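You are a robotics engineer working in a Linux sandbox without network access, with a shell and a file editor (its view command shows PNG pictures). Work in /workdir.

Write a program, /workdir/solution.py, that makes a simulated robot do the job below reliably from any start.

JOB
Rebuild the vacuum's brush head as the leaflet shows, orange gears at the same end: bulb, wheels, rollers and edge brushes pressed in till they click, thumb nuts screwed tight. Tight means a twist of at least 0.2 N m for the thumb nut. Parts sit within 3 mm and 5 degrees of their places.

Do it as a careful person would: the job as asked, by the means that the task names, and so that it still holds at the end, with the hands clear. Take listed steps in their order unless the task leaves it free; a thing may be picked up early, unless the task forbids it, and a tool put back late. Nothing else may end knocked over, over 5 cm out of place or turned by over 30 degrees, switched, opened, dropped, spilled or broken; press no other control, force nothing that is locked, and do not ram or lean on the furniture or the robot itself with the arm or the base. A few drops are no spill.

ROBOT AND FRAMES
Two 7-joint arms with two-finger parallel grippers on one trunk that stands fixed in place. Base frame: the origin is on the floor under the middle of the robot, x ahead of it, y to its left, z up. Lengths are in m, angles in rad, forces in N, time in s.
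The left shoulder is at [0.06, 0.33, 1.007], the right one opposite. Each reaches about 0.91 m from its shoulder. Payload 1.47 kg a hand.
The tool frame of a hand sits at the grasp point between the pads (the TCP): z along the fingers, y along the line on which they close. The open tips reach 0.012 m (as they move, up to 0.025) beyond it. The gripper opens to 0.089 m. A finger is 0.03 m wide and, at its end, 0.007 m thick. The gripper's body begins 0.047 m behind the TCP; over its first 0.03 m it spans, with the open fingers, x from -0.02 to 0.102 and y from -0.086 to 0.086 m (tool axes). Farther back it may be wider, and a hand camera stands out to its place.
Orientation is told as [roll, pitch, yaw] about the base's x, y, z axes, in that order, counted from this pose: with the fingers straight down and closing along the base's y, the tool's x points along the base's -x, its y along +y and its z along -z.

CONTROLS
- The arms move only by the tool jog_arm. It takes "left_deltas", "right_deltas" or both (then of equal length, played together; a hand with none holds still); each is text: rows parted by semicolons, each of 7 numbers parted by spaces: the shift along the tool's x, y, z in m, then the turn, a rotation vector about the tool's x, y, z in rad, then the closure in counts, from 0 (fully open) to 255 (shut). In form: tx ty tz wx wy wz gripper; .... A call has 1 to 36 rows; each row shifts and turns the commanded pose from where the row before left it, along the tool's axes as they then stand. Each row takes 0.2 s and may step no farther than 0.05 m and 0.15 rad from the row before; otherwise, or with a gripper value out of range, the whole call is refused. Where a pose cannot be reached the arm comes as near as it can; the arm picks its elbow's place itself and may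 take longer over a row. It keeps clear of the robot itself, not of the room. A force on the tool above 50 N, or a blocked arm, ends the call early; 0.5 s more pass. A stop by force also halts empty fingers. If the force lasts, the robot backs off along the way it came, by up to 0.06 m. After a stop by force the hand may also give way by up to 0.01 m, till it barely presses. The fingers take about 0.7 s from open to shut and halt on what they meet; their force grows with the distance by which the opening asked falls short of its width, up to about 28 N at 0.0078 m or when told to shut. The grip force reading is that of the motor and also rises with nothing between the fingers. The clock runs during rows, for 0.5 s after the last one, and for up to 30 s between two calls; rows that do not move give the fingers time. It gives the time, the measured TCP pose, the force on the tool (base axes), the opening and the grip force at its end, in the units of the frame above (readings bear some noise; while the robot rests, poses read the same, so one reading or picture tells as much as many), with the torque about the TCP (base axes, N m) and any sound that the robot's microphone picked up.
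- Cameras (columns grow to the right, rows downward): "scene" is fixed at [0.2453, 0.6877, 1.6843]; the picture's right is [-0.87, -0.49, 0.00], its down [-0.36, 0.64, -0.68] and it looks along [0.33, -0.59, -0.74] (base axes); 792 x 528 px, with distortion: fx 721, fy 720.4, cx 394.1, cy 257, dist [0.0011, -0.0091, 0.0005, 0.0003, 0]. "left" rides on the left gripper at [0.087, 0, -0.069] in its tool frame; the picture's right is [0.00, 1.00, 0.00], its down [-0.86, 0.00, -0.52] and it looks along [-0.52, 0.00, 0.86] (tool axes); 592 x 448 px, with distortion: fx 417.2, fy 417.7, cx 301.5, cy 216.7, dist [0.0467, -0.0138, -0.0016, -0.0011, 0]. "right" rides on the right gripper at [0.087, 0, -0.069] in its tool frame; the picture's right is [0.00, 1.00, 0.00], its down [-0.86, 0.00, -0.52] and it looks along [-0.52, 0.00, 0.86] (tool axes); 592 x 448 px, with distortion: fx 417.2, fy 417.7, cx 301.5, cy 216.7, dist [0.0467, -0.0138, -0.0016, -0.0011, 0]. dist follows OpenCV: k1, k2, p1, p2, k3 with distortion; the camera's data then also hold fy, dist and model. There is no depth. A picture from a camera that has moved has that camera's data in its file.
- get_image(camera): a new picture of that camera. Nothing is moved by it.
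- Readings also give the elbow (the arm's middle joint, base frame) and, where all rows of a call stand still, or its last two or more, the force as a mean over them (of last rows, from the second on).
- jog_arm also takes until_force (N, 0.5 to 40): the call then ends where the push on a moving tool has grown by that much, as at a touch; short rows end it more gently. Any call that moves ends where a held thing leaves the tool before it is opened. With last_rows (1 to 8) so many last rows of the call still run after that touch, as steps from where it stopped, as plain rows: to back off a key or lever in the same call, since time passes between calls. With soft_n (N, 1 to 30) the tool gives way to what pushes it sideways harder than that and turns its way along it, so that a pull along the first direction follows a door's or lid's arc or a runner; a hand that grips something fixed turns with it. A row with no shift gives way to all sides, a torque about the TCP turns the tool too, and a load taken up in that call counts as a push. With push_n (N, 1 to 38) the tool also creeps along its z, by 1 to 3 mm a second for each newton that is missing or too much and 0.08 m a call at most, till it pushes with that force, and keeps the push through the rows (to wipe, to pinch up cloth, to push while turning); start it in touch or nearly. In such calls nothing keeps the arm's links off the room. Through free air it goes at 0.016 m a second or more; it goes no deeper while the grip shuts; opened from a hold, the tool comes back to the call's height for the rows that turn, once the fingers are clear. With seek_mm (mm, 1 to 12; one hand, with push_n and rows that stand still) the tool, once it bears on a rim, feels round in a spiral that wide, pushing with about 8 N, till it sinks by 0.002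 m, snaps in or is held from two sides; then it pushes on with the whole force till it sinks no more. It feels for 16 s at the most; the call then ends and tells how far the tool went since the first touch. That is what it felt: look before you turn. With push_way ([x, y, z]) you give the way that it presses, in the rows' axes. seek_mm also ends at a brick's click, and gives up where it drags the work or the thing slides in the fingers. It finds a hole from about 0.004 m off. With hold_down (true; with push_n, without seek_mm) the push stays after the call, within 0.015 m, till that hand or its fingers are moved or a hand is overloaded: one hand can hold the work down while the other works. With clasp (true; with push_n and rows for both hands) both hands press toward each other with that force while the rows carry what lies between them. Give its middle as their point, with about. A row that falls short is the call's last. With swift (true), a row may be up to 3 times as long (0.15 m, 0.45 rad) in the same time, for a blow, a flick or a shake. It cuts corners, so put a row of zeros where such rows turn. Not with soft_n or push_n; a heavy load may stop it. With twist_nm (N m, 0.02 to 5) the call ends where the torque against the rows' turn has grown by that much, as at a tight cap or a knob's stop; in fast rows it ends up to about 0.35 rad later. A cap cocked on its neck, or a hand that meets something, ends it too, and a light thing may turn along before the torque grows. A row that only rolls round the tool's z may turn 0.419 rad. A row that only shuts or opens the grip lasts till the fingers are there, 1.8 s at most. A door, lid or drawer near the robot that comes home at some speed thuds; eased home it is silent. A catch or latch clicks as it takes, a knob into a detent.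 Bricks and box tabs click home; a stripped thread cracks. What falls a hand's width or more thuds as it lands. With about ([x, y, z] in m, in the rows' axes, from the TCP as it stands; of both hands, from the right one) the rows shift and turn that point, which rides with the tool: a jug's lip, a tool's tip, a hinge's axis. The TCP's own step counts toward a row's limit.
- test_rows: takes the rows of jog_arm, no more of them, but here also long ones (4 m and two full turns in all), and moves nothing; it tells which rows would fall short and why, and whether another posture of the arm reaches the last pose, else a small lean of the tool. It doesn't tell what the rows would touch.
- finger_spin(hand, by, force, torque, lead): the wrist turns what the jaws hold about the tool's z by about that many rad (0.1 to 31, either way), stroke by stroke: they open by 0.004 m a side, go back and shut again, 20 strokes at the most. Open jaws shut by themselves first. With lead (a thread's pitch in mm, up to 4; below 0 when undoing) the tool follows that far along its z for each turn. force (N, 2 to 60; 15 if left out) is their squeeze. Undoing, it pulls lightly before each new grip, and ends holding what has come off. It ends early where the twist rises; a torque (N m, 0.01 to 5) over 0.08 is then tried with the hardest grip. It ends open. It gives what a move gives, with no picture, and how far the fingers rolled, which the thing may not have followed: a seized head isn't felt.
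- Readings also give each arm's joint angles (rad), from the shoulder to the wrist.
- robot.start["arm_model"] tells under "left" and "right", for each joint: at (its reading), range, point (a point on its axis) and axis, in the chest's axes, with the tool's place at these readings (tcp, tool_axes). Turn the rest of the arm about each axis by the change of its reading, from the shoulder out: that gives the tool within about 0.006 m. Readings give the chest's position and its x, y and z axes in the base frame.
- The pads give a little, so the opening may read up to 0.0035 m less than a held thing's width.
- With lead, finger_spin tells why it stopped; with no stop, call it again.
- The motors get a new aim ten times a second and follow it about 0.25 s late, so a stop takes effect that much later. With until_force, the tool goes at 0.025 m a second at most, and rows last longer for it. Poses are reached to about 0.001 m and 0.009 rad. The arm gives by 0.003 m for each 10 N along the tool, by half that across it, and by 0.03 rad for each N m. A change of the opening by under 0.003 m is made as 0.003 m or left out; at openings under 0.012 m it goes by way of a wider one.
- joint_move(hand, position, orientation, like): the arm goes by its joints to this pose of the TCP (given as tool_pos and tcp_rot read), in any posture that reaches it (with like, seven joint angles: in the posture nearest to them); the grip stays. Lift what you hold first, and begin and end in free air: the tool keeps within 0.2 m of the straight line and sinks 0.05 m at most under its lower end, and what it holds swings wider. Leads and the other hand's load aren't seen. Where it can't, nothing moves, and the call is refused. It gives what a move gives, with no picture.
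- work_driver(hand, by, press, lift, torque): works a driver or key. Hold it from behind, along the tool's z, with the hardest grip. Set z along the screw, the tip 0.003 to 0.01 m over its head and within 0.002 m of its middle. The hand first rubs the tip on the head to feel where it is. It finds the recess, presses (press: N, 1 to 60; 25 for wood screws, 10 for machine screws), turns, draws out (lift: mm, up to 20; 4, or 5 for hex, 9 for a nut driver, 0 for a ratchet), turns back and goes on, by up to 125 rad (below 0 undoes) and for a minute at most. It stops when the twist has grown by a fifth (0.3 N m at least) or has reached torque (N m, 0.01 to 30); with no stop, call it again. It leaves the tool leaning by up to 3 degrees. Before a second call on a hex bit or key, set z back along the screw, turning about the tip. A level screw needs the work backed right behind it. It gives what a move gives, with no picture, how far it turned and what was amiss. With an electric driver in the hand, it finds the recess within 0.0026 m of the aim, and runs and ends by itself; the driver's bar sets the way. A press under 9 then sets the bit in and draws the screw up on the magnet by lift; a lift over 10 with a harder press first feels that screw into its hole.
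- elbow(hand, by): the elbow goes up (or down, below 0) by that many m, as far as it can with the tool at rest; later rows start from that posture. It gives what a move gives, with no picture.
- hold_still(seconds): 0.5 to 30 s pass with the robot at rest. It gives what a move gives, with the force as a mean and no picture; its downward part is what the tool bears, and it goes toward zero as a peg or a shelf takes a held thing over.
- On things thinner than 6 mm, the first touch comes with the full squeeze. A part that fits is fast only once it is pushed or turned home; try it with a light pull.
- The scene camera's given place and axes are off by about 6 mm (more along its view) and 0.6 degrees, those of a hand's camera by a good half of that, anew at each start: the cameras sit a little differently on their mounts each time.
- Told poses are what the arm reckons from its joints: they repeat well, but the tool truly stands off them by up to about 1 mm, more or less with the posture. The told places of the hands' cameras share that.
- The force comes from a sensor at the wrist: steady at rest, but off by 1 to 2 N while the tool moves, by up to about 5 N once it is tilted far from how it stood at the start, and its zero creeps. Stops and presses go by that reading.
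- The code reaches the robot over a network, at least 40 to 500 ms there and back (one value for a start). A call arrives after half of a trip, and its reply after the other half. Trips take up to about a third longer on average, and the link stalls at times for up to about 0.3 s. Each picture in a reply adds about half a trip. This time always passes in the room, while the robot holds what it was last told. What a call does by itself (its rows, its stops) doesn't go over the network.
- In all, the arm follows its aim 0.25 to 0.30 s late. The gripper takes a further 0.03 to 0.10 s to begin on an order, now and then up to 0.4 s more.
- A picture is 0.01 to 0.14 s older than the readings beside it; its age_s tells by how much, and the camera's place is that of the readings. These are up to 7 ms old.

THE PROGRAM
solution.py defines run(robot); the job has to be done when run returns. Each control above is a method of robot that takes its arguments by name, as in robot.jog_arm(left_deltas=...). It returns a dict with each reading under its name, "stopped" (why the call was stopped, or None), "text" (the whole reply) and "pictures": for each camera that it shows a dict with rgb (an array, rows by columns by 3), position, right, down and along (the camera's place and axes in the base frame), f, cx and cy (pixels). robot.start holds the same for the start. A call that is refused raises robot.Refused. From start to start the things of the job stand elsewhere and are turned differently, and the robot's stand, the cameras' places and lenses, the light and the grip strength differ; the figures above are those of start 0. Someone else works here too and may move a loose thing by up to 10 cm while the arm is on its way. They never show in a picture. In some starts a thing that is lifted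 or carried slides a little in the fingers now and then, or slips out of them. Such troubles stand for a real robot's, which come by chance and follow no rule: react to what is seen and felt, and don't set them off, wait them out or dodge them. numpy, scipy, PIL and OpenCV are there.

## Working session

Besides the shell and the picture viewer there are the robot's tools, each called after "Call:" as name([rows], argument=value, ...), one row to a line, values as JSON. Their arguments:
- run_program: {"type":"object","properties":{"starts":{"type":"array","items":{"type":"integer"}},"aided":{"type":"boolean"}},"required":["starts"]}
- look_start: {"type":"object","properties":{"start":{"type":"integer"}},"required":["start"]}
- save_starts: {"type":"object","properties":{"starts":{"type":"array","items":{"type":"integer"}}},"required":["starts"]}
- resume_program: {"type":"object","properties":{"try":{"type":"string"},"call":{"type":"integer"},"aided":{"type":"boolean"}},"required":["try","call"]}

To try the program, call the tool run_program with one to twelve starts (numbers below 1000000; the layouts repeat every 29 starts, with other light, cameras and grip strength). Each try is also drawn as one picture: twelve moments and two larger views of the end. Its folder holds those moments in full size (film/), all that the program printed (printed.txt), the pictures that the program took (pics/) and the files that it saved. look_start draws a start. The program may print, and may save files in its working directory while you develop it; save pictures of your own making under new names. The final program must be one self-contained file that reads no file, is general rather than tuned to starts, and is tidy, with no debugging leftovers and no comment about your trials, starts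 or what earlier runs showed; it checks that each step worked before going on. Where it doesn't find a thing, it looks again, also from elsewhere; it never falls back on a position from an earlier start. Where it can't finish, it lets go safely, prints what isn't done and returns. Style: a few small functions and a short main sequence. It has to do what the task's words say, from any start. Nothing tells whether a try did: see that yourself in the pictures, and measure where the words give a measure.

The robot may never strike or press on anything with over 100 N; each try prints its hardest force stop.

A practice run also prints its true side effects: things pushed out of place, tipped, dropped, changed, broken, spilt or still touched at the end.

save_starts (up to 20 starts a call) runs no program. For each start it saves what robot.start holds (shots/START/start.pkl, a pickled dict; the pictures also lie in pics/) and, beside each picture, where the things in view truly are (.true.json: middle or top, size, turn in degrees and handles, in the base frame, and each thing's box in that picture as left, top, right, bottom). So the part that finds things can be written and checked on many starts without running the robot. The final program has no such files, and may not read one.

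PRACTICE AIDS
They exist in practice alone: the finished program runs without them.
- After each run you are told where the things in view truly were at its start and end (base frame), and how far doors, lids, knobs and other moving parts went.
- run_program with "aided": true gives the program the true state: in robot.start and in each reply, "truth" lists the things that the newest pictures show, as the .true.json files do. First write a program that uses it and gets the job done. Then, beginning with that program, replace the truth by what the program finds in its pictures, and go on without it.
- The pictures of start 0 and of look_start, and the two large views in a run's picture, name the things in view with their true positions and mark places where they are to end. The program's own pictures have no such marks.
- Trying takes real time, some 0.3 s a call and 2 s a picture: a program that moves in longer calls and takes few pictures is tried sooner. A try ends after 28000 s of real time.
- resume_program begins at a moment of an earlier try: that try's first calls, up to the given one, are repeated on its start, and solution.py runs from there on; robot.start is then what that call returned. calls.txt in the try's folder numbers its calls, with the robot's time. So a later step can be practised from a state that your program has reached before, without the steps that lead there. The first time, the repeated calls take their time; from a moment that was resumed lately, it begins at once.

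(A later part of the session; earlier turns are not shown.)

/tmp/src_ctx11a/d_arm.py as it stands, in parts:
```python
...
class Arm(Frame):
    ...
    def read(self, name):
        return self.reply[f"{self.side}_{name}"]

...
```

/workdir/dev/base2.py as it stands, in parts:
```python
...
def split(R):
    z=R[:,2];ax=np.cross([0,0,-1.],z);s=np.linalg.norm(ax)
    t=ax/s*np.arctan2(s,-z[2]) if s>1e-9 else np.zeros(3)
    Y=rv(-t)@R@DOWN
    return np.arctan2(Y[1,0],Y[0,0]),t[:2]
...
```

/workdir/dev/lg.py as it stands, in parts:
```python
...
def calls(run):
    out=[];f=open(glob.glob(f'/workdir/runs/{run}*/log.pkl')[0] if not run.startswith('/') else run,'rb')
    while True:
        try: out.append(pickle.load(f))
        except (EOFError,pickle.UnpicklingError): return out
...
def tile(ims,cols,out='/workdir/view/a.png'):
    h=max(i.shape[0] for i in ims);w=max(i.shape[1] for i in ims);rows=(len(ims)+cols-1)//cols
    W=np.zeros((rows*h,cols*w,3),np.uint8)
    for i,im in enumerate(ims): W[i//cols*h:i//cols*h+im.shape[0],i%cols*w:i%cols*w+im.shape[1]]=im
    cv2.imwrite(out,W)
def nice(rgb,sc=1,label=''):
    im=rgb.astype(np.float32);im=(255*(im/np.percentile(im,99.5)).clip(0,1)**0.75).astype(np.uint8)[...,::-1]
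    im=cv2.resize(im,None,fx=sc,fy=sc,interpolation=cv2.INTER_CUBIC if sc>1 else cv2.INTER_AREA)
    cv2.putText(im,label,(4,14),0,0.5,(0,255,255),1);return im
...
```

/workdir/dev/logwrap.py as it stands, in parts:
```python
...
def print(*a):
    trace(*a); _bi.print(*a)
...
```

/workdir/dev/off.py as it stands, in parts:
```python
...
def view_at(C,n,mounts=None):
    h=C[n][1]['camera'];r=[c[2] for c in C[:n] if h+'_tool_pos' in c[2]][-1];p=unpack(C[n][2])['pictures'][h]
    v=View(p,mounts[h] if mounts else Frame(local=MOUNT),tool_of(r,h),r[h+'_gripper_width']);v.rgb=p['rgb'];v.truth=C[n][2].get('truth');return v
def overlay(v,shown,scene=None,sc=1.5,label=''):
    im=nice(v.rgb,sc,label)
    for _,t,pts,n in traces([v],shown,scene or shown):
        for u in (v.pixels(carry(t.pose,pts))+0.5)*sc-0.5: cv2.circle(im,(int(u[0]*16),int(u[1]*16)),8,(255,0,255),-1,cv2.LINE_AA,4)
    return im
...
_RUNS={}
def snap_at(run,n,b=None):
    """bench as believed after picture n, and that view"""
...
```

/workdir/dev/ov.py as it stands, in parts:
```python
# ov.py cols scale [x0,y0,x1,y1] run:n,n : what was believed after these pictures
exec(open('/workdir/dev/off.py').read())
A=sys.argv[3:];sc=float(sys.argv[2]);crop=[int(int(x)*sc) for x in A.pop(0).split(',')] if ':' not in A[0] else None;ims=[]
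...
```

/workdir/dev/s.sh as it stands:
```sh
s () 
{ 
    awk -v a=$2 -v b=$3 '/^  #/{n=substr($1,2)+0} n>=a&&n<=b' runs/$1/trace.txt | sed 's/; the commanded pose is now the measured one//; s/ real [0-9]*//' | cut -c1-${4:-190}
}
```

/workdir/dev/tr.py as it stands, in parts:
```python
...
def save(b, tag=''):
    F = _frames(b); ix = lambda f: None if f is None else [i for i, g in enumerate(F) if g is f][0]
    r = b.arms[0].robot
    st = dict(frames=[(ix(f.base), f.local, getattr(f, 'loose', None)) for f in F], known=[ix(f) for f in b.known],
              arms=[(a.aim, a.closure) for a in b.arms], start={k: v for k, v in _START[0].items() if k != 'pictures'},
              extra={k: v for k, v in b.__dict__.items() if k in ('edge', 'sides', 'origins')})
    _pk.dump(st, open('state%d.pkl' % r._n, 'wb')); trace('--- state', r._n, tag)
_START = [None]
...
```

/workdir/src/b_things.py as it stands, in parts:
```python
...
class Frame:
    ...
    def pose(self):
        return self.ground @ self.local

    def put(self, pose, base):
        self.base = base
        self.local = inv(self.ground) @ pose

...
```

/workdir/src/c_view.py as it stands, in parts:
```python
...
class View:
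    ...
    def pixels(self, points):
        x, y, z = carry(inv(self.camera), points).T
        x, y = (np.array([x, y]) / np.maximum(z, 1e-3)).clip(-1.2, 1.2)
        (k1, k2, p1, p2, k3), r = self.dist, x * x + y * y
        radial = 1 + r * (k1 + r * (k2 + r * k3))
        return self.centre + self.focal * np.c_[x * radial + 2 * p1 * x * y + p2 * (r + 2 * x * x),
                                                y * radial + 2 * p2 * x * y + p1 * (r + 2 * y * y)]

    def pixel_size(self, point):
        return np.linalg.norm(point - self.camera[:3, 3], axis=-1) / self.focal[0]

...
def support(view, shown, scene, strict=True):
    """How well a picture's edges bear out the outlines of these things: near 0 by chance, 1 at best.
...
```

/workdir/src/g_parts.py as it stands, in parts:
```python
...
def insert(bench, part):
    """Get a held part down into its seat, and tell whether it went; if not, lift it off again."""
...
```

```bash
cd /workdir; for r in 293 300 308 323; do echo == $r; grep -v "^  #\|match\|held\|locate\|confirm" runs/023_start$r/trace.txt | grep "state\|Mishap\|RUBBED\|gauge\|survey\|hunt\|SPARE" | cut -c1-120 | awk '{printf "%s; ", $0} END {print ""}' | sed 's/--- state //g; s/   */ /g' | cut -c1-2500; done
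```

```text
== 293
 survey (np.float64(0.5314939456447243), (np.float64(-0.46946713477320473), np.float64(0.6872968913405026))); 45 circuit board; rub circuit board 0.002 RUBBED -0.3; 104 bulb; 130 idler gear; 150 bearing block; 170 bearing block; 190 motor; 210 lens; 230 brush roll; 250 rear wheel; 275 rear wheel; 289 sole plate; 321 thumb nut; 338 thumb nut; 355 front roller; 391 front roller; 418 squeegee; 438 edge brush; next_move === edge brush right (1, 29.4, 1, (0, 0, 0)) grasp [-21.9, 0.0, 12.7, -90.0, 0.0, 155.9] open [0.045 0.045; rub edge brush 0.002 RUBBED 2.2; 486 edge brush; next_move === edge brush left (1, 29.4, 1, (0, 0, 0)) grasp [21.9, 0.0, 12.7, 0.0, 60.0, 0.0] open [0.045 0.045] SPA; next_move === edge brush right (1, 29.4, 1, (0, 0, 0)) grasp [21.9, 0.0, 12.7, 0.0, 60.0, 0.0] open [0.037 0.045] SP; next_move === edge brush left (1, 29.4, 1, (0, 0, 0)) grasp [21.9, 0.0, 12.7, 0.0, 60.0, 0.0] open [0.045 0.045] SPA; next_move === edge brush right (1, 29.4, 1, (0, 0, 0)) grasp [21.9, 0.0, 12.7, 0.0, 60.0, 0.0] open [0.037 0.045] SP; Mishap: the edge brush is never where it was last seen.; next_move === edge brush left (1, 29.4, 1, (0, 0, 0)) grasp [21.9, 0.0, 12.7, 0.0, 60.0, 0.0] open [0.045 0.045] SPA; next_move === edge brush right (1, 29.4, 1, (0, 0, 0)) grasp [-21.9, 0.0, 12.7, -90.0, 0.0, 155.9] open [0.037 0.045; next_move === edge brush left (1, 29.4, 1, (0, 0, 0)) grasp [-21.9, 0.0, 12.7, -90.0, 0.0, 155.9] open [0.045 0.045]; next_move === edge brush right (1, 29.4, 1, (0, 0, 0)) grasp [21.9, 0.0, 12.7, 0.0, 60.0, 0.0] open [0.034 0.045] SP; next_move === edge brush left (1, 29.4, 1, (0, 0, 0)) grasp [-21.9, 0.0, 12.7, -90.0, 0.0, 155.9] open [0.045 0.045]; Mishap: the edge brush is never where it was last seen.; next_move === edge brush right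 (1, 29.4, 1, (0, 0, 0)) grasp [-21.9, 0.0, 12.7, -90.0, 0.0, 155.9] open [0.037 0.045; next_move === edge brush left (1, 29.4, 1, (0, 0, 0)) grasp [-21.9, 0.0, 12.7, -90.0, 0.0, 155.9] open [0.045 0.045]; next_move === edge brush right (1, 29.4, 0, (0, 0, 3)) grasp [-24.0, 0.0, 7.2, -115.7, 0.0, 137.9] open [0.045 0.045; next_move === edge brush left (1, 29.4, 1, (0, 0, 0)) grasp [-21.9, 0.0, 12.7, -90.0, 0.0, 155.9] open [0.045 0.045]; next_move === edge brush right (1, 29.4, 0, (0, 0, 3)) grasp [-24.0, 0.0, 7.2, -115.7, 0.0, 137.9] open [0.045 0.045; Mishap: the edge brush is never where it was last seen.; next_move === edge brush left (1, 29.4, 1, (0, 0, 0)) grasp [-21.9, 0.0, 12.7, -90.0, 0.0, 155.9] op
== 300
 survey (np.float64(0.4820637621029913), (np.float64(-0.6164281744944832), np.float64(0.5395548190588074))); 33 circuit board; 89 bulb; 117 idler gear; 137 bearing block; 157 bearing block; 177 motor; 197 lens; rub lens 0.002 RUBBED 33.5; 220 brush roll; 240 rear wheel; 265 rear wheel; 292 sole plate; 324 thumb nut; 341 thumb nut; 358 front roller; 383 front roller; 409 squeegee; 429 edge brush; next_move === edge brush right (1, 29.4, 1, (0, 0, 0)) grasp [-21.9, 0.0, 12.7, -90.0, 0.0, 155.9] open [0.045 0.045; next_move === edge brush right (1, 29.4, 0, (0, 0, 3)) grasp [-24.0, 0.0, 7.2, -115.7, 0.0, 137.9] open [0.045 0.045; next_move === edge brush right (1, 29.4, 1, (0, 0, 0)) grasp [-21.9, 0.0, 12.7, -90.0, 0.0, 155.9] open [0.045 0.045; next_move === edge brush right (1, 29.4, 0, (0, 0, 3)) grasp [-24.0, 0.0, 7.2, -115.7, 0.0, 137.9] open [0.045 0.045; Mishap: the edge brush is never where it was last seen.; next_move === edge brush right (1, 29.4, 1, (0, 0, 0)) grasp [-21.9, 0.0, 12.7, -90.0, 0.0, 155.9] open [0.045 0.045; next_move === edge brush right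 (1, 29.4, 0, (0, 0, 3)) grasp [-24.0, 0.0, 7.2, -115.7, 0.0, 137.9] open [0.045 0.045; next_move === edge brush right (1, 29.4, 1, (0, 0, 0)) grasp [-21.9, 0.0, 12.7, -90.0, 0.0, 155.9] open [0.045 0.045; next_move === edge brush right (1, 29.4, 0, (0, 0, 3)) grasp [-24.0, 0.0, 7.2, -115.7, 0.0, 137.9] open [0.045 0.045; next_move === edge brush right (1, 29.4, 1, (0, 0, 0)) grasp [-21.9, 0.0, 12.7, -90.0, 0.0, 155.9] open [0.045 0.045; Mishap: the edge brush is never where it was last seen.; next_move === edge brush right (1, 29.4, 0, (0, 0, 3)) grasp [-24.0, 0.0, 7.2, -115.7, 0.0, 137.9] open [0.045 0.045; next_move === edge brush right (1, 29.4, 1, (0, 0, 0)) grasp [-21.9, 0.0, 12.7, -90.0, 0.0, 155.9] open [0.045 0.045; next_move === edge brush right (1, 29.4, 0, (0, 0, 3)) grasp [-24.0, 0.0, 7.2, -115.7, 0.0, 137.9] open [0.045 0.045; next_move === edge brush right (1, 29.4, 1, (0, 0, 0)) grasp [-21.9, 0.0, 12.7, -90.0, 0.0, 155.9] open [0.045 0.045; next_move === edge brush right (1, 29.4, 0, (0, 0, 3)) grasp [-24.0, 0.0, 7.2, -115.7, 0.0, 137.9] open [0.045 0.045; Mishap: the edge brush is never where it was last seen.; next_move === edge brush right (1, 29.4, 1, (0, 0, 0)) grasp [-21.9, 0.0, 12.7, -90.0, 0.0, 155.9] open [0.045 0.045; next_move === edge brush right (1, 29.4, 0, (0, 0, 3)) grasp [-24.0, 0.0, 7.2, -115.7, 0.0, 137.9] open [0.045 0.045; next_move === edge brush right (1, 29.4, 1
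== 308
 survey (np.float64(0.48135736464422574), (np.float64(-0.518776508304997), np.float64(0.6391463291677869))); 33 circuit board; 89 bulb; rub bulb 0.002 RUBBED 0.9; 118 idler gear; 138 bearing block; 158 bearing block; 178 motor; 198 lens; 218 brush roll; 238 rear wheel; 263 rear wheel; 290 sole plate; 322 thumb nut; 339 thumb nut; 356 front roller; 381 front roller; 407 squeegee; 427 edge brush; rub edge brush 0.002 RUBBED 2.2; 457 edge brush; next_move === edge brush right (1, 29.4, 1, (0, 0, 0)) grasp [21.9, 0.0, 12.7, 0.0, 60.0, 0.0] open [0.045 0.045] SP; next_move === edge brush right (1, 29.4, 1, (0, 0, 0)) grasp [25.3, -0.0, 0.0, 127.3, -0.0, 127.3] open [0.045 0.045; next_move === edge brush right (1, 29.4, 1, (0, 0, 0)) grasp [21.9, 0.0, 12.7, 0.0, 60.0, 0.0] open [0.045 0.045] SP; next_move === edge brush right (1, 29.4, 1, (0, 0, 0)) grasp [25.3, -0.0, 0.0, 127.3, -0.0, 127.3] open [0.045 0.045; Mishap: the edge brush is never where it was last seen.; next_move === edge brush right (1, 29.4, 1, (0, 0, 0)) grasp [21.9, 0.0, 12.7, 0.0, 60.0, 0.0] open [0.045 0.045] SP; next_move === edge brush right (1, 29.4, 1, (0, 0, 0)) grasp [25.3, -0.0, 0.0, 127.3, -0.0, 127.3] open [0.045 0.045; next_move === edge brush right (1, 29.4, 1, (0, 0, 0)) grasp [21.9, 0.0, 12.7, 0.0, 60.0, 0.0] open [0.045 0.045] SP; next_move === edge brush right (1, 29.4, 1, (0, 0, 0)) grasp [25.3, -0.0, 0.0, 127.3, -0.0, 127.3] open [0.045 0.045; next_move === edge brush right (1, 29.4, 1, (0, 0, 0)) grasp [21.9, 0.0, 12.7, 0.0, 60.0, 0.0] open [0.045 0.045] SP; Mishap: the edge brush is never where it was last seen.; next_move === edge brush right (1, 29.4, 1, (0, 0, 0)) grasp [25.3, -0.0, 0.0, 127.3, -0.0, 127.3] open [0.045 0.045; next_move === edge brush right (1, 29.4, 1, (0, 0, 0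)) grasp [21.9, 0.0, 12.7, 0.0, 60.0, 0.0] open [0.045 0.045] SP; next_move === edge brush right (1, 29.4, 1, (0, 0, 0)) grasp [25.3, -0.0, 0.0, 127.3, -0.0, 127.3] open [0.045 0.045; hunt edge brush on sole tray [-11.5, -5.9, 10.7, -68.0, -72.3, -71.8] true [0.2, 0.3, -0.4] yaw -2.0 tilt 90; next_move === edge brush right (1, 29.4, 0, (0, 0, 3)) grasp [24.0, 0.0, 7.2, 0.0, 80.0, 0.0] open [0.045 0.045] SPA; rub edge brush 0.002 RUBBED 2.1; 558 trays; 
== 323
 survey (np.float64(0.5302324699763061), (np.float64(-0.6685974261764231), np.float64(0.4863403080039383))); 37 circuit board; 93 bulb; rub bulb 0.002 RUBBED 1.6; 124 idler gear; 144 bearing block; rub bearing block 0.002 RUBBED 0.5; 167 bearing block; 187 motor; hunt motor on shell [51.0, 30.4, 26.0, 1.3, 0.2, -0.4] true [0.5, -9.4, -0.1] yaw -90.0 tilt 26; Mishap: the motor does not sit in its seat.; next_move === motor right (1, 36.2, -4, (18, 0, 0)) grasp [18.0, 0.0, 19.9, 0.0, 0.0, 0.0] open [0.044 0.052] SPARE ; rub motor 0.002 RUBBED -0.3; Mishap: the motor is nowhere to be seen.; hunt motor on shell [52.3, 25.8, 25.8, 1.1, -0.3, -0.7] true [0.7, -9.1, -0.2] yaw -89.0 tilt 56; 592 lens; 625 brush roll; 645 rear wheel; 672 rear wheel; 688 sole plate; 720 thumb nut; 737 thumb nut; rub thumb nut 0.002 RUBBED 5.4; 757 front roller; 796 front roller; 
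```

```bash
cd /workdir; export OMP_NUM_THREADS=1; cat > /tmp/v1.py <<'E'
exec(open('/workdir/dev/off.py').read())
ims=[]
for a in sys.argv[1:]:
    run,k,ns=a.split(':')
    for n in map(int,ns.split(',')):
        b,v=snap_at(run,n);p=b.parts[int(k)]
        c=v.pixels([p.pose[:3,3]])[0];h=int(max(p.shape.radius*1.7/v.pixel_size(p.pose[:3,3]),30));sc=130/h
        for im in nice(v.rgb,sc),overlay(v,[p],b.known,sc):
            im=cv2.copyMakeBorder(im,300,300,300,300,0);x,y=(c*sc).astype(int)+300
            im=im[y-130:y+130,x-130:x+130].copy();cv2.putText(im,f'{run[-3:]} #{n}',(4,14),0,0.5,(0,255,255),1);ims.append(im)
tile(ims,6)
E
grep -A3 "pic" runs/023_start293/trace.txt | awk '/pic/{n=$1} /locate edge/{print n,$0}' | cut -c1-140 | head -8;grep -A3 "pic" runs/023_start308/trace.txt | awk '/pic/{n=$1} /locate edge/{print n,$0}' | cut -c1-140; python3 /tmp/v1.py 023_start300:16:431,433,435 023_start293:17:488,491,494 023_start308:17:459,461,463 && echo ok
```

```text
#440     locate edge brush local [79.2, -135.1, 9.8, -22.3, 87.8, 22.2] true [21.2, 174.9, 0.3] yaw 166.0 tilt 90
#442     locate edge brush local [78.7, -136.6, 9.8, -25.6, 87.3, 25.4] true [21.5, 174.7, 0.0] yaw 166.0 tilt 90
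#456     locate edge brush local [-22.8, -5.6, 13.3, 0.1, -0.1, -0.2] true [-111.6, 71.1, -3.0] yaw 165.0 tilt 90
#458     locate edge brush local [-22.9, -3.0, 13.3, 0.0, 0.2, -0.2] true [-111.2, 72.0, -3.1] yaw 165.0 tilt 90
#488     locate edge brush local [-92.4, -113.7, 9.7, 53.3, -78.2, 53.2] true [-1.1, 0.4, -0.1] yaw 165.0 tilt 90
#491     locate edge brush local [-91.1, -111.7, 9.7, -84.2, -58.3, -84.1] true [-3.9, 0.1, 0.1] yaw 165.0 tilt 90
#494     locate edge brush local [-95.7, -115.3, 9.8, 53.5, -77.9, 53.5] true [-0.2, -0.2, 0.7] yaw 165.0 tilt 90
#497     locate edge brush local [-91.0, -111.4, 9.7, -84.1, -58.4, -84.1] true [-3.3, 0.3, -0.0] yaw 165.0 tilt 90
#429     locate edge brush local [94.7, -130.4, 13.3, -0.1, -0.1, -90.3] true [-15.0, 188.2, -3.6] yaw 3.0 tilt 90
#459     locate edge brush local [-93.2, -144.3, 9.8, -65.1, -71.9, -65.1] true [0.3, -0.0, 1.0] yaw 2.0 tilt 90
#461     locate edge brush local [-93.8, -147.7, 9.8, 69.4, -69.2, 69.2] true [3.5, -0.4, 0.5] yaw 2.0 tilt 90
#463     locate edge brush local [-87.7, -147.6, 9.7, -65.4, -71.7, -65.4] true [-0.1, 0.1, 0.3] yaw 2.0 tilt 90
#465     locate edge brush local [-89.6, -150.7, 9.7, 69.4, -69.4, 69.1] true [1.5, -0.2, -0.5] yaw 2.0 tilt 90
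#467     locate edge brush local [-88.4, -146.6, 9.7, -65.4, -71.7, -65.5] true [-0.3, 0.2, 0.2] yaw 2.0 tilt 90
#471     locate edge brush local [-93.6, -150.1, 9.8, 69.0, -69.3, 69.0] true [4.9, -0.5, 1.8] yaw 2.0 tilt 90
#473     locate edge brush local [-88.6, -145.5, 9.7, -66.2, -71.2, -66.3] true [-0.1, -0.2, 0.1] yaw 2.0 tilt 90
#475     locate edge brush local [-89.3, -150.5, 9.7, 69.7, -69.1, 69.6] true [1.6, -0.3, -0.9] yaw 2.0 tilt 90
#477     locate edge brush local [-93.3, -147.3, 9.7, -65.3, -71.7, -65.3] true [0.4, 0.1, 0.5] yaw 2.0 tilt 90
#479     locate edge brush local [-93.7, -150.3, 9.8, 69.2, -69.2, 69.1] true [4.6, -0.2, 1.5] yaw 2.0 tilt 90
#483     locate edge brush local [-88.2, -146.6, 9.7, -65.5, -71.6, -65.6] true [-0.3, -0.2, 0.3] yaw 2.0 tilt 90
#485     locate edge brush local [-89.7, -150.9, 9.7, 69.5, -69.3, 69.2] true [1.8, -0.3, -0.6] yaw 2.0 tilt 90
#487     locate edge brush local [-93.4, -150.0, 9.7, 69.4, -69.1, 69.4] true [2.8, -0.2, 0.4] yaw 2.0 tilt 90
#513     locate edge brush local [-11.5, -5.9, 10.7, -66.7, -73.0, -70.6] true [0.2, 0.1, -0.2] yaw -2.0 tilt 90
#527     locate edge brush local [-22.1, -3.1, 13.3, 0.1, -0.1, 0.5] true [0.1, -0.7, -0.0] yaw -90.0 tilt 0
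#529     locate edge brush local [-22.5, -3.0, 13.3, 0.2, 0.1, 0.4] true [-0.1, -0.2, -0.3] yaw -90.0 tilt 0
ok
```

View /workdir/view/a.png

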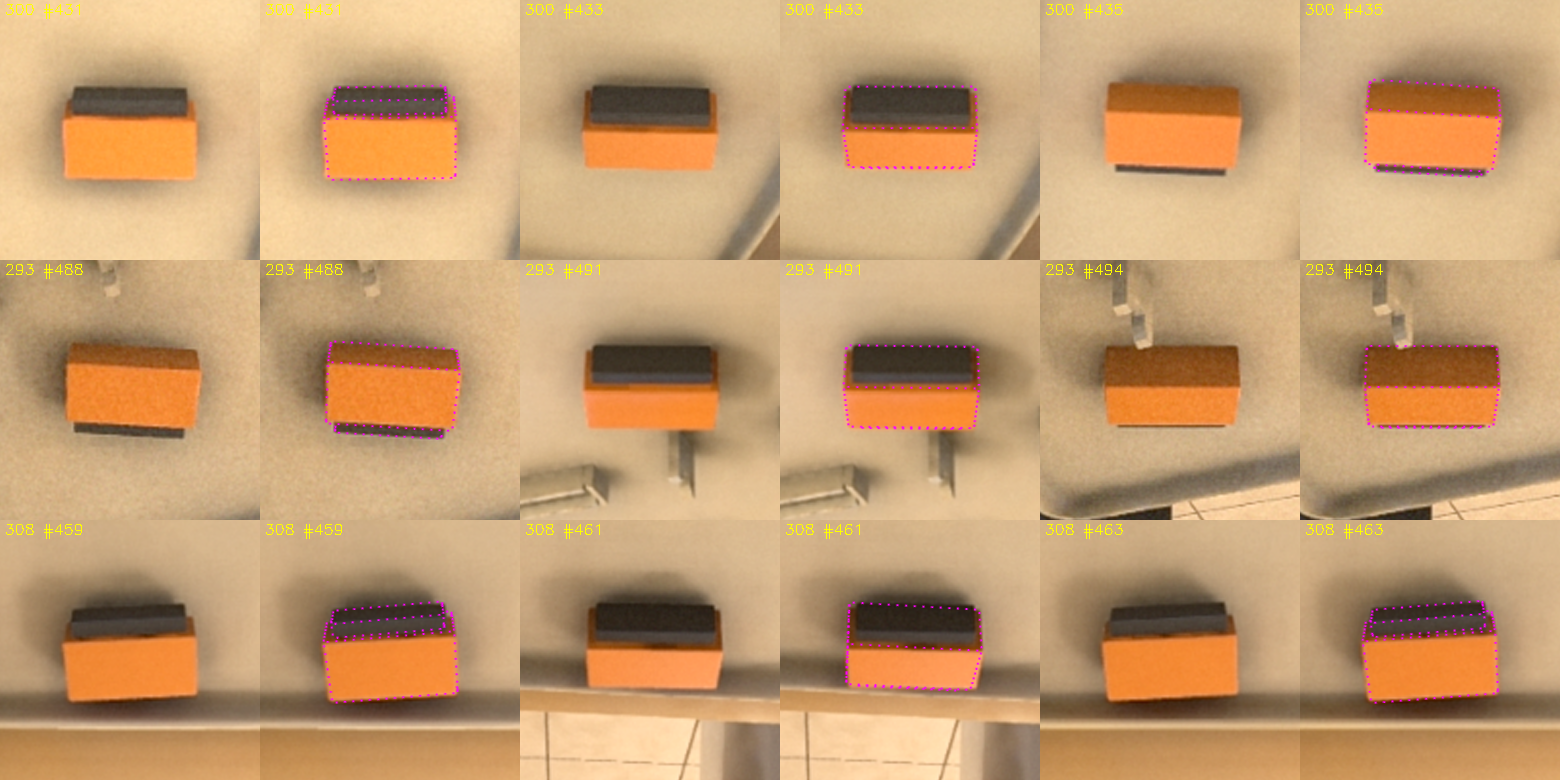

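```bash
cd /workdir; source dev/s.sh; s 023_start323 187 275 170 | grep -v "match\|slide" | cut -c1-165; grep "rummage" runs/023_start323/trace.txt | cut -c1-110 | tail -n +5 | head -12
```

```text
  #187 pic left 
    seatfit bearing block 3 views 0.63 out 0.7 [-0.4, -0.0, -0.1]
    seatfit bearing block 3 views 0.63 out 0.7 [-0.4, -0.0, -0.1]
    inspect bearing block true [0.9, 1.2, -1.0] yaw 90.0 tilt 0
--- state 187 motor
    next_move === motor left (1, 36.2, -6.5, (0, 0, 0)) grasp [0.0, 0.0, 17.4, 0.0, 0.0, 0.0] open [0.052 0.044] 
  #188 t452 jog_a L  [757.8, 310.8, 114.2] [0.1, 0.3, -90.3] F [-0.1, 0.1, -0.1] T [-0.02, -0.02, 0.01] w60.0 f0   
  #189 pic left 
    confirm motor True 0.56 seat 315.4
    locate motor local [38.6, 128.5, 22.0, 0.0, 0.1, -0.3] true [0.3, -9.7, 0.1] yaw -90.0 tilt 11
  #190 t455 jog_a L  [758.4, 310.3, 77.9] [0.3, 0.1, -90.8] F [0.1, 0.1, 1.7] T [-0.01, -0.01, 0.0] w52.0 f0   
  #191 t457 jog_a L {'until_force': 5} [756.6, 309.1, 35.2] [-0.1, 0.1, -90.4] F [-0.3, -0.2, 0.4] T [0.03, -0.04, 0.0] w52.0 f0   
  #192 t459 jog_a L  [756.7, 309.2, 37.1] [0.0, 0.0, -90.4] F [-0.4, -0.5, 2.0] T [0.11, -0.06, -0.01] w35.2 f28   
  #193 t461 jog_a L  [756.3, 309.5, 62.0] [0.0, 0.1, -90.4] F [-0.4, 0.0, -1.7] T [0.01, -0.08, -0.01] w35.2 f28   
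  #194 t465 jog_a L  [649.1, 12.7, 116.1] [-0.1, 0.1, -90.0] F [0.0, -0.2, -2.4] T [0.02, 0.01, 0.0] w35.2 f28   
  #195 pic left 
    held motor true [0.9, -9.3, 0.1] yaw -90.0 tilt 10
  #196 t469 jog_a L {'until_force': 6} [649.7, 13.5, 59.4] [-0.1, 0.1, -90.0] F [-0.2, 0.2, -1.5] T [-0.03, -0.04, 0.0] w35.2 f28   
  #197 pic left 
    held motor true [0.3, -10.1, -0.2] yaw -90.0 tilt 10
  #198 t471 jog_a L {'until_force': 6} [650.0, 13.4, 56.1] [-0.1, 0.1, -90.0] F [-0.3, 0.2, -1.7] T [-0.04, -0.05, -0.01] w35.2 f28   
  #199 t473 jog_a L {'until_force': 4} [649.5, 13.3, 42.6] [-0.1, 0.1, -90.0] F [-0.3, 0.1, -1.0] T [-0.09, -0.06, 0.0] w35.2 f28  row 9 (left hand): FORCE; the comm
    lower motor HIGH 1.1
  #200 t475 jog_a L  [649.7, 13.3, 42.9] [0.0, 0.1, -90.0] F [-0.1, 0.3, 0.9] T [-0.04, -0.05, 0.0] w44.5 f0   
  #201 t476 jog_a L  [650.4, 13.8, 69.6] [-0.1, 0.1, -90.0] F [0.0, 0.4, 0.3] T [-0.07, 0.0, -0.01] w44.5 f0   
  #202 t481 jog_a L  [659.9, 9.3, 160.9] [0.1, -0.1, 152.4] F [-0.1, 0.4, -0.1] T [-0.07, -0.02, 0.0] w88.7 f0 q3 0.41  
  #203 pic left 
  #204 t484 jog_a L  [647.5, 3.6, 161.1] [0.1, 0.0, 77.2] F [-0.4, 0.0, 0.4] T [0.01, -0.07, 0.0] w88.7 f0 q3 0.66  
  #205 pic left 
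  #206 t489 jog_a L  [657.5, 21.5, 161.0] [0.1, -0.1, -133.2] F [-0.3, 0.3, 0.3] T [-0.05, -0.05, -0.01] w88.7 f0   
  #207 pic left 
    seatfit motor 3 views 0.30 out 0.9 [0.5, -0.5, 0.2]
    seatfit motor 3 views 0.45 out 5.1 [0.3, 3.6, -3.1]
  #208 t496 jog_a L  [673.1, 4.5, 242.2] [-0.1, 5.7, 151.9] F [-0.3, 0.0, 0.1] T [0.01, -0.04, -0.01] w88.7 f0 q3 0.41  
  #209 pic left 
  #210 t499 jog_a L  [627.6, -17.6, 239.8] [-5.5, 1.9, 77.6] F [-0.6, 0.1, 0.0] T [-0.02, -0.09, -0.01] w88.7 f0 q3 0.68  
  #211 pic left 
  #212 t504 jog_a L  [665.0, 54.9, 239.3] [5.6, 1.7, -133.2] F [-0.3, 0.4, 0.0] T [-0.04, -0.07, -0.01] w88.7 f0   
  #213 pic left 
    rummage motor 3 views span 0.120 -> 0.30 [542.3, 92.2, 841.5, 83.0, 3.4, -156.9]
  #214 t526 jog_a L  [548.1, 89.1, 217.9] [0.1, 0.2, 153.4] F [-0.2, 0.0, 0.0] T [0.01, -0.04, 0.0] w88.7 f0 q3 0.46  
  #215 pic left 
  #216 t529 jog_a L  [541.6, 86.2, 217.9] [0.0, 0.2, 79.6] F [-0.4, 0.4, 0.3] T [-0.06, -0.06, -0.01] w88.7 f0 q3 0.60  
  #217 pic left 
  #218 t534 jog_a L  [546.4, 95.6, 217.2] [-0.3, -0.1, -131.9] F [-0.5, 0.3, 0.0] T [-0.04, -0.08, 0.0] w88.7 f0   
  #219 pic left 
    rummage motor 3 views span 0.012 -> 0.14 [534.3, 84.4, 851.9, 18.5, -40.7, 31.4]
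  #220 t556 jog_a L  [420.1, 419.3, 230.5] [-0.3, -0.1, -179.9] F [-0.3, 0.1, 0.4] T [-0.02, -0.05, -0.01] w88.7 f0   
  #221 t559 jog_a R  [641.2, -5.4, 243.2] [0.0, 5.4, -151.0] F [1.2, 0.3, 0.1] T [-0.04, 0.17, 0.0] w88.7 f0   
  #222 pic right 
  #223 t562 jog_a R  [649.5, -45.7, 239.1] [-0.4, 0.3, 135.0] F [0.7, 0.1, -0.2] T [-0.01, 0.11, -0.01] w88.7 f0   
  #224 pic right 
  #225 t567 jog_a R  [609.5, 24.5, 238.6] [0.3, 0.4, -76.1] F [0.5, 0.0, -0.4] T [0.0, 0.09, 0.0] w88.7 f0 q3 0.49  
  #226 pic right 
    rummage motor 3 views span 0.120 -> 0.33 [654.1, 13.7, 773.2, 41.4, -42.0, -81.5]
  #227 t590 jog_a R  [420.7, -419.3, 228.8] [-0.2, 0.0, 179.9] F [1.0, -0.1, -0.2] T [0.03, 0.16, -0.01] w88.7 f0   
  #228 t594 jog_a L  [660.1, 12.0, 151.1] [0.0, 0.1, 151.8] F [0.0, 0.4, 0.5] T [-0.07, -0.02, -0.01] w88.7 f0   
  #229 pic left 
  #230 t597 jog_a L  [652.8, 7.9, 151.0] [-0.2, 0.1, 77.7] F [-0.1, 0.1, 0.5] T [-0.02, -0.03, -0.01] w88.7 f0 q3 0.45  
  #231 pic left 
  #232 t603 jog_a L  [657.4, 18.0, 148.5] [0.0, 0.0, -133.7] F [-0.4, 0.5, 0.0] T [-0.07, -0.07, -0.01] w88.7 f0   
  #233 pic left 
    rummage motor 3 views span 0.012 -> 0.28 [654.5, 13.4, 776.1, 62.9, -62.6, -73.4]
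  #234 t624 jog_a L  [419.4, 419.9, 230.3] [-0.1, -0.1, 179.8] F [-0.4, 0.0, 0.3] T [-0.01, -0.07, 0.0] w88.7 f0   
  #235 t625 joint L  [420.4, 420.0, 229.9] [-0.1, -0.1, 179.8] F [-0.1, -0.1, 0.4] T [0.02, -0.03, -0.02] w88.7 f0   
  #236 t629 jog_a R  [743.5, -32.5, 240.3] [0.2, 22.8, -156.4] F [0.7, 0.6, 0.1] T [-0.08, 0.11, -0.03] w88.7 f0   
  #237 pic right 
  #238 t633 jog_a R  [751.5, -72.1, 233.2] [-16.7, 4.6, 128.5] F [1.1, 0.4, -0.1] T [-0.05, 0.15, -0.01] w88.7 f0   
  #239 pic right 
  #240 t638 jog_a R  [718.9, 2.0, 233.3] [16.5, 4.6, -81.3] F [0.9, 0.6, -0.1] T [-0.08, 0.13, -0.02] w88.7 f0 q3 0.58  
  #241 pic right 
    rummage motor 3 views span 0.120 -> 0.28 [654.5, 12.1, 773.8, 0.9, -3.8, -89.1]
  #242 t659 jog_a R  [421.1, -419.2, 229.1] [0.1, -0.1, 179.9] F [1.0, 0.0, 0.0] T [0.0, 0.15, -0.02] w88.7 f0   
  #243 t660 joint R  [420.9, -419.3, 230.0] [0.1, -0.1, 179.9] F [0.8, 0.0, 0.1] T [0.01, 0.11, -0.01] w88.7 f0   
  #244 t663 jog_a L  [660.9, 175.4, 239.5] [-0.1, 0.0, 165.7] F [0.1, 0.7, 0.3] T [-0.12, -0.01, -0.01] w88.7 f0   
  #245 pic left 
  #246 t666 jog_a L  [620.8, 143.7, 239.4] [-0.1, 0.1, 90.9] F [-0.3, 0.4, 0.0] T [-0.06, -0.06, -0.01] w88.7 f0 q3 0.45  
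  #247 pic left 
  #248 t671 jog_a L  [641.3, 220.5, 240.1] [0.1, 0.0, -119.7] F [0.1, 0.7, 0.7] T [-0.1, 0.01, -0.02] w88.7 f0   
  #249 pic left 
    rummage motor 3 views span 0.120 -> 0.21 [520.5, 220.4, 837.2, 85.6, 6.5, -138.0]
  #250 t692 jog_a L  [761.0, 188.9, 242.7] [-0.1, 17.1, 168.6] F [-0.6, 0.1, 0.1] T [-0.03, -0.1, -0.03] w88.7 f0   
  #251 pic left 
  #252 t695 jog_a L  [744.0, 152.3, 237.2] [-11.0, 3.0, 94.0] F [-0.4, 0.0, 0.1] T [0.0, -0.07, -0.01] w88.7 f0 q3 0.45  
  #253 pic left 
  #254 t700 jog_a L  [760.3, 230.4, 236.9] [10.9, 3.1, -116.6] F [-0.5, 0.5, 0.1] T [-0.08, -0.08, -0.02] w88.7 f0   
  #255 pic left 
    rummage motor 3 views span 0.120 -> 0.12 [772.7, 222.4, 805.2, 94.2, -27.4, 133.0]
  #256 t721 jog_a L  [420.6, 421.8, 229.5] [-0.1, 0.0, 179.8] F [-0.3, 0.2, 0.0] T [-0.03, -0.06, -0.02] w88.7 f0   
  #257 t724 jog_a R  [662.0, -207.4, 239.2] [0.1, -0.2, -168.6] F [0.8, 0.6, -0.4] T [-0.06, 0.11, 0.0] w88.7 f0   
  #258 pic right 
  #259 t727 jog_a R  [640.1, -254.5, 239.2] [-0.1, -0.1, 116.9] F [0.4, 0.0, -0.1] T [0.0, 0.07, 0.0] w88.7 f0   
  #260 pic right 
  #261 t733 jog_a R  [622.6, -174.8, 239.2] [0.2, 0.0, -94.2] F [0.6, -0.1, -0.1] T [0.01, 0.09, -0.01] w88.7 f0   
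  #262 pic right 
    rummage motor 3 views span 0.120 -> 0.27 [495.4, -250.2, 805.0, -97.5, -8.9, 150.2]
  #263 t754 jog_a R  [780.7, -215.5, 243.8] [-0.1, 11.4, -171.0] F [0.4, 0.7, -0.1] T [-0.09, 0.07, -0.02] w88.7 f0   
  #264 pic right 
  #265 t757 jog_a R  [757.3, -261.4, 237.9] [-10.9, 3.3, 114.1] F [0.3, 0.1, -0.2] T [0.0, 0.06, 0.01] w88.7 f0   
  #266 pic right 
  #267 t762 jog_a R  [744.9, -181.8, 238.5] [11.2, 3.3, -96.4] F [0.7, 0.1, 0.1] T [-0.02, 0.1, -0.02] w88.7 f0   
  #268 pic right 
    rummage motor 3 views span 0.120 -> 0.16 [719.8, -343.8, 827.0, 5.3, -72.7, -7.6]
  #269 t783 jog_a R  [419.5, -419.7, 229.7] [-0.2, 0.1, -180.0] F [0.4, 0.0, -0.1] T [0.01, 0.08, 0.0] w88.7 f0   
  #270 t785 jog_a L  [662.8, 389.9, 239.0] [0.0, -0.2, -174.4] F [-0.4, 0.6, 0.6] T [-0.09, -0.08, -0.01] w88.7 f0   
  #271 pic left 
  #272 t788 jog_a L  [636.0, 347.5, 240.3] [-0.2, 0.0, 111.1] F [0.1, 0.2, 0.3] T [-0.01, -0.01, 0.0] w88.7 f0   
  #273 pic left 
  #274 t794 jog_a L  [627.8, 428.1, 240.3] [0.1, -0.3, -99.6] F [-0.8, 0.5, 0.3] T [-0.07, -0.12, -0.01] w88.7 f0   
  #275 pic left 
    rummage motor 3 views span 0.120 -> 0.15 [478.6, 301.7, 831.4, 47.0, 11.7, -146.2]
    rummage motor 3 views span 0.120 -> 0.28 [654.5, 12.1, 773.8, 0.9, -3.8, -89.1]
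    rummage motor 3 views span 0.120 -> 0.21 [520.5, 220.4, 837.2, 85.6, 6.5, -138.0]
    rummage motor 3 views span 0.120 -> 0.12 [772.7, 222.4, 805.2, 94.2, -27.4, 133.0]
    rummage motor 3 views span 0.120 -> 0.27 [495.4, -250.2, 805.0, -97.5, -8.9, 150.2]
    rummage motor 3 views span 0.120 -> 0.16 [719.8, -343.8, 827.0, 5.3, -72.7, -7.6]
    rummage motor 3 views span 0.120 -> 0.15 [478.6, 301.7, 831.4, 47.0, 11.7, -146.2]
    rummage motor 3 views span 0.120 -> 0.09 [774.4, 453.5, 812.0, -65.8, -41.4, -100.0]
    rummage motor 3 views span 0.120 -> 0.00 [620.2, -417.6, 788.0, 0.0, 0.0, 0.0]
    rummage motor 3 views span 0.120 -> 0.08 [677.9, -432.7, 810.0, 1.4, -84.0, -9.4]
    rummage motor 3 views span 0.120 -> 0.24 [575.1, -707.0, 805.6, -73.8, 17.8, 143.3]
    rummage motor 3 views span 0.120 -> 0.13 [745.7, -689.9, 815.5, -64.4, 72.3, 71.4]
    rummage motor 3 views span 0.120 -> 0.20 [535.3, 18.6, 841.1, 0.6, -47.4, -6.7]
```

```bash
cd /workdir; export OMP_NUM_THREADS=1; cat > /tmp/v2.py <<'E'
exec(open('/workdir/dev/off.py').read())
ims=[]
for a in sys.argv[1:]:
    run,k,ns=a.split(':');ns=list(map(int,ns.split(',')))
    b,_=snap_at(run,ns[-1]);p=b.parts[int(k)];p.put(p.seat.pose,b.table)
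    for n in ns:
        v=view_at(_RUNS[run][0],n,{a.side:a.mount for a in b.arms})
        c=v.pixels([p.pose[:3,3]])[0];h=int(max(p.shape.radius*1.4/v.pixel_size(p.pose[:3,3]),30));sc=190/h
        print(n,support(v,[p],b.known+[p]),support(v,[p],b.known+[p],False))
        for im in nice(v.rgb,sc),overlay(v,[p],b.known+[p],sc):
            im=cv2.copyMakeBorder(im,300,300,300,300,0);x,y=(c*sc).astype(int)+300
            im=im[y-190:y+190,x-190:x+190].copy();cv2.putText(im,f'{run[-3:]} #{n}',(4,14),0,0.5,(0,255,255),1);ims.append(im)
tile(ims,4)
E
python3 /tmp/v2.py 023_start323:5:203,205,207 023_start308:5:194,196,198; grep -h "seatfit" runs/02[123]*/trace.txt | awk '{n=$2; if ($3!="3" && $3!="2" && $3!="1") n=n" "$3; for(i=1;i<=NF;i++) if($i=="views"){s=$(i+1);o=$(i+3)}; a[n]=a[n]" "s"/"o} END{for(k in a) print k":"a[k]}' | cut -c1-700
```

```text
203 0.2616416930423189 0.3015926544107236
205 0.23021616030516898 0.24580620824076924
207 0.25170886120067176 0.27263893297838493
194 0.43626152491629805 0.44422216530953174
196 0.312982778233599 0.32186326808803734
198 0.31631790631078693 0.33305939544147156
squeegee: 0.63/0.3 0.62/1.1 0.56/0.8 0.56/0.8 0.59/1.0 0.59/1.0 0.55/0.6 0.55/0.6
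bearing block: 0.56/0.6 0.57/1.0 0.62/0.5 0.54/4.2 0.54/0.4 0.47/5.7 0.55/0.5 0.55/0.5 0.59/0.2 0.59/0.9 0.56/0.6 0.56/0.6 0.59/0.5 0.57/1.0 0.60/0.6 0.60/0.6 0.59/0.4 0.59/0.6 0.59/0.9 0.58/2.7 0.57/0.4 0.56/0.9 0.55/0.7 0.55/0.7 0.57/0.7 0.56/0.6 0.63/0.7 0.63/0.7
rear wheel: 0.57/1.0 0.57/1.1 0.61/0.4 0.61/0.4 0.46/0.6 0.46/0.6 0.51/1.0 0.45/2.2 0.46/1.0 0.46/1.0 0.61/0.7 0.61/0.6 0.52/0.5 0.52/0.5 0.51/0.7 0.52/0.7 0.59/0.7 0.59/0.8 0.50/1.2 0.49/1.2 0.55/0.5 0.55/0.5 0.51/1.1 0.51/1.1
sole plate: 0.64/0.6 0.64/0.6 0.64/0.7 0.64/0.7 0.65/0.9 0.65/0.9 0.63/0.9 0.63/0.9 0.64/1.2 0.64/1.2
motor: 0.52/1.4 0.52/1.4 0.47/1.7 0.51/2.4 0.50/1.3 0.53/2.3 0.56/1.6 0.56/2.4 0.51/1.7 0.46/3.6 0.51/1.5 0.50/4.3 0.30/0.9 0.45/5.1 0.40/1.6 0.42/5.0 0.44/1.4 0.41/5.5
edge brush: 0.53/1.2 0.50/4.3 0.56/0.8 0.58/3.2 0.61/0.7 0.66/2.1 0.63/1.1 0.63/3.1 0.51/1.2 0.39/4.9
bulb: 0.80/0.3 0.80/0.3 0.73/0.6 0.59/4.6 0.77/0.5 0.74/3.1 0.79/0.5 0.65/4.2 0.77/0.4 0.67/4.3 0.78/0.5 0.63/4.8 0.78/0.5 0.69/3.9 0.77/0.7 0.73/3.5
brush roll: 0.73/1.3 0.73/1.3 0.45/2.2 0.62/2.5 0.78/0.9 0.78/0.9 0.71/1.0 0.64/1.5 0.67/1.1 0.65/1.5 0.77/1.0 0.77/1.0 0.70/1.8 0.71/1.7
lens: 0.58/2.7 0.59/2.6 0.54/0.6 0.00/3.0 0.55/0.8 0.49/3.7 0.53/0.6 0.54/0.6 0.56/0.9 0.56/0.9 0.54/0.9 0.58/1.1
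idler gear: 0.51/0.9 0.51/0.9 0.46/0.4 0.47/0.4 0.53/1.1 0.56/1.1 0.53/0.7 0.52/0.7 0.55/0.5 0.55/0.5 0.55/0.6 0.52/0.6 0.59/0.5 0.59/0.5
front roller: 0.51/0.9 0.54/2.6 0.58/1.3 0.58/1.2 0.50/1.7 0.46/1.5 0.57/1.1 0.57/1.1 0.54/1.9 0.59/1.5 0.57/1.5 0.57/1.5 0.57/0.9 0.58/0.9 0.56/1.3 0.56/1.3
circuit board: 0.55/0.6 0.55/2.5 0.43/1.1 0.45/2.2 0.45/0.6 0.49/2.5 0.50/0.6 0.54/2.7 0.44/0.4 0.44/3.0 0.51/0.8 0.46/3.3 0.44/1.2 0.41/3.0 0.50/0.4 0.54/1.7
```

View /workdir/view/a.png

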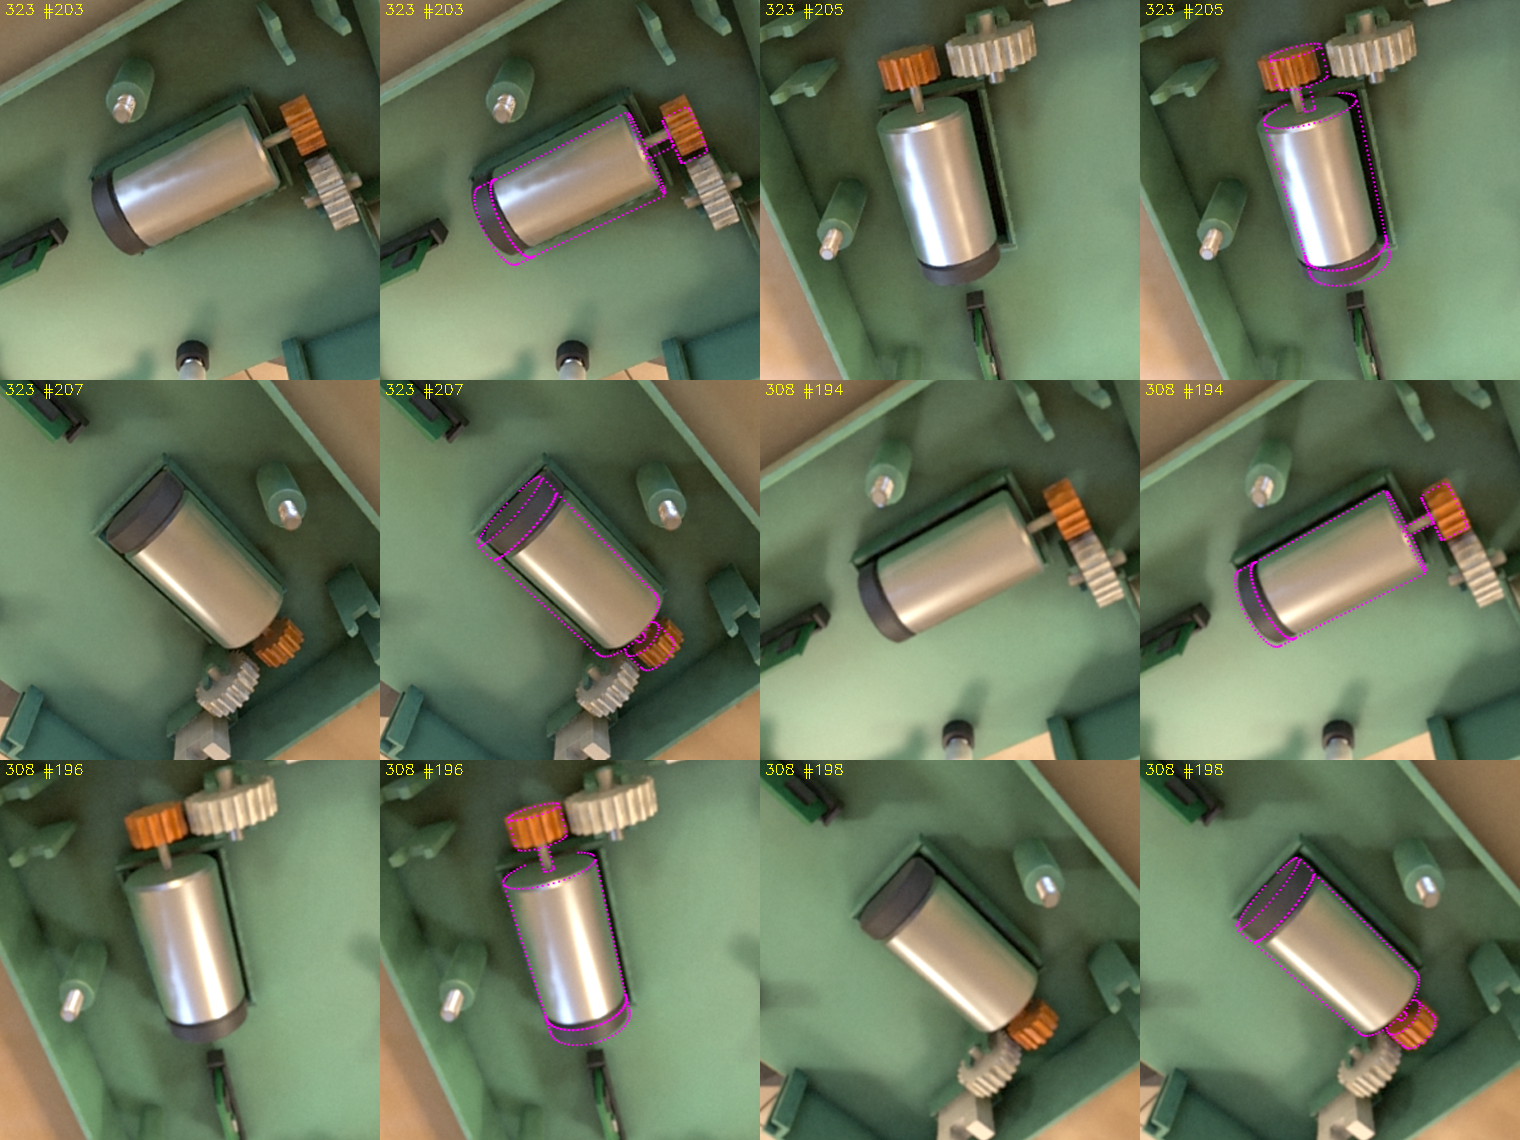

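```bash
cd /workdir; export OMP_NUM_THREADS=1; cat > /tmp/mh.py <<'E'
import sys,glob,pickle,numpy as np
sys.path.insert(0,'/workdir/dev')
from lg import calls
name=sys.argv[1];x0,y0,z0=map(float,sys.argv[2].split(','))
for f in sorted(glob.glob('/workdir/runs/0[12][12389]_*/log.pkl')):
    out=[];last=None
    for n,(nm,k,r) in enumerate(calls(f)):
        if nm!='get_image' or not r.get('truth'): continue
        T=r['truth'];sh=[t for t in T if 'shell' in t['name']]
        for t in T:
            if name in t['name'] and sh:
                a=np.radians(sh[0]['yaw']);d=(np.array(t['centre'])-sh[0]['centre'])*1e3
                p=np.array([np.cos(a)*d[0]+np.sin(a)*d[1]-x0,-np.sin(a)*d[0]+np.cos(a)*d[1]-y0,t['centre'][2]*1e3-750-z0])
                if np.abs(p[:2]).max()<12 and abs(p[2])<4 and (last is None or np.abs(p-last[0]).max()>1.4 or abs(t['tilt']-last[1])>2):
                    last=p,t['tilt'];out.append('#%d %s t%d'%(n,np.round(p,1).tolist(),t['tilt']))
    print(f.split('/')[-2][-3:],' '.join(out)[:400])
E
timeout 550 python3 /tmp/mh.py motor 60,26,26
```

```text
rt3 
rt3 
rt0 #214 [1.0, -1.0, 0.0] t11 #324 [1.0, 1.0, 0.0] t14 #372 [1.0, -1.0, 0.0] t11
rt1 #216 [0.0, 1.0, 0.0] t11 #383 [1.5, -0.1, 0.0] t11
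rt2 #216 [0.5, 0.9, 0.0] t11
rt4 #214 [0.0, 2.0, 0.0] t11 #337 [1.5, 0.9, 0.0] t11 #387 [0.5, -2.7, 0.0] t2
101 #161 [0.0, 0.0, 0.0] t11 #304 [1.6, 0.1, 0.0] t11
102 #166 [1.0, 0.0, 0.0] t11
103 #185 [1.0, 0.0, 0.0] t11
104 #317 [1.5, 1.1, 0.0] t11
121 
124 
127 
137 
201 
202 
203 
204 
292 #209 [0.6, 0.1, 0.0] t11 #310 [2.0, 1.0, 0.0] t14 #422 [1.5, 3.1, 0.0] t15 #516 [1.5, 3.1, 0.0] t18 #532 [2.1, 1.2, 0.0] t11 #550 [0.6, 3.2, 0.0] t8 #584 [0.7, 3.4, 0.0] t11
294 #193 [1.0, -2.0, 0.0] t8 #273 [1.6, 0.1, 0.0] t10 #289 [1.5, 1.1, 0.0] t20 #307 [2.0, 4.2, 0.0] t25 #342 [1.6, 2.3, 0.0] t23 #350 [1.0, -1.0, 0.0] t11 #407 [1.0, 1.0, 0.0] t11
295 #194 [0.5, -0.1, 0.0] t11 #303 [0.0, 1.0, 0.0] t14 #346 [1.1, 3.3, 0.0] t26 #366 [0.8, 2.4, 0.0] t21 #710 [0.0, 4.0, 0.0] t26
296 
293 #206 [0.0, 0.0, 0.0] t11 #226 [0.0, 2.0, 0.0] t17 #357 [0.7, 0.2, 0.0] t11
300 #193 [1.0, 2.0, 0.0] t11 #216 [1.0, 0.0, 0.0] t11 #411 [0.5, 2.1, 0.0] t11
308 #194 [0.5, 1.1, 0.0] t11 #214 [0.6, -0.9, 0.0] t7 #301 [1.0, 1.0, 0.0] t11
323 #203 [0.0, 4.0, 0.0] t26 #339 [1.5, 0.9, 0.0] t56 #605 [0.0, 2.0, 0.0] t58 #621 [0.4, -1.1, 0.0] t54 #699 [1.0, 1.0, 0.0] t56
```

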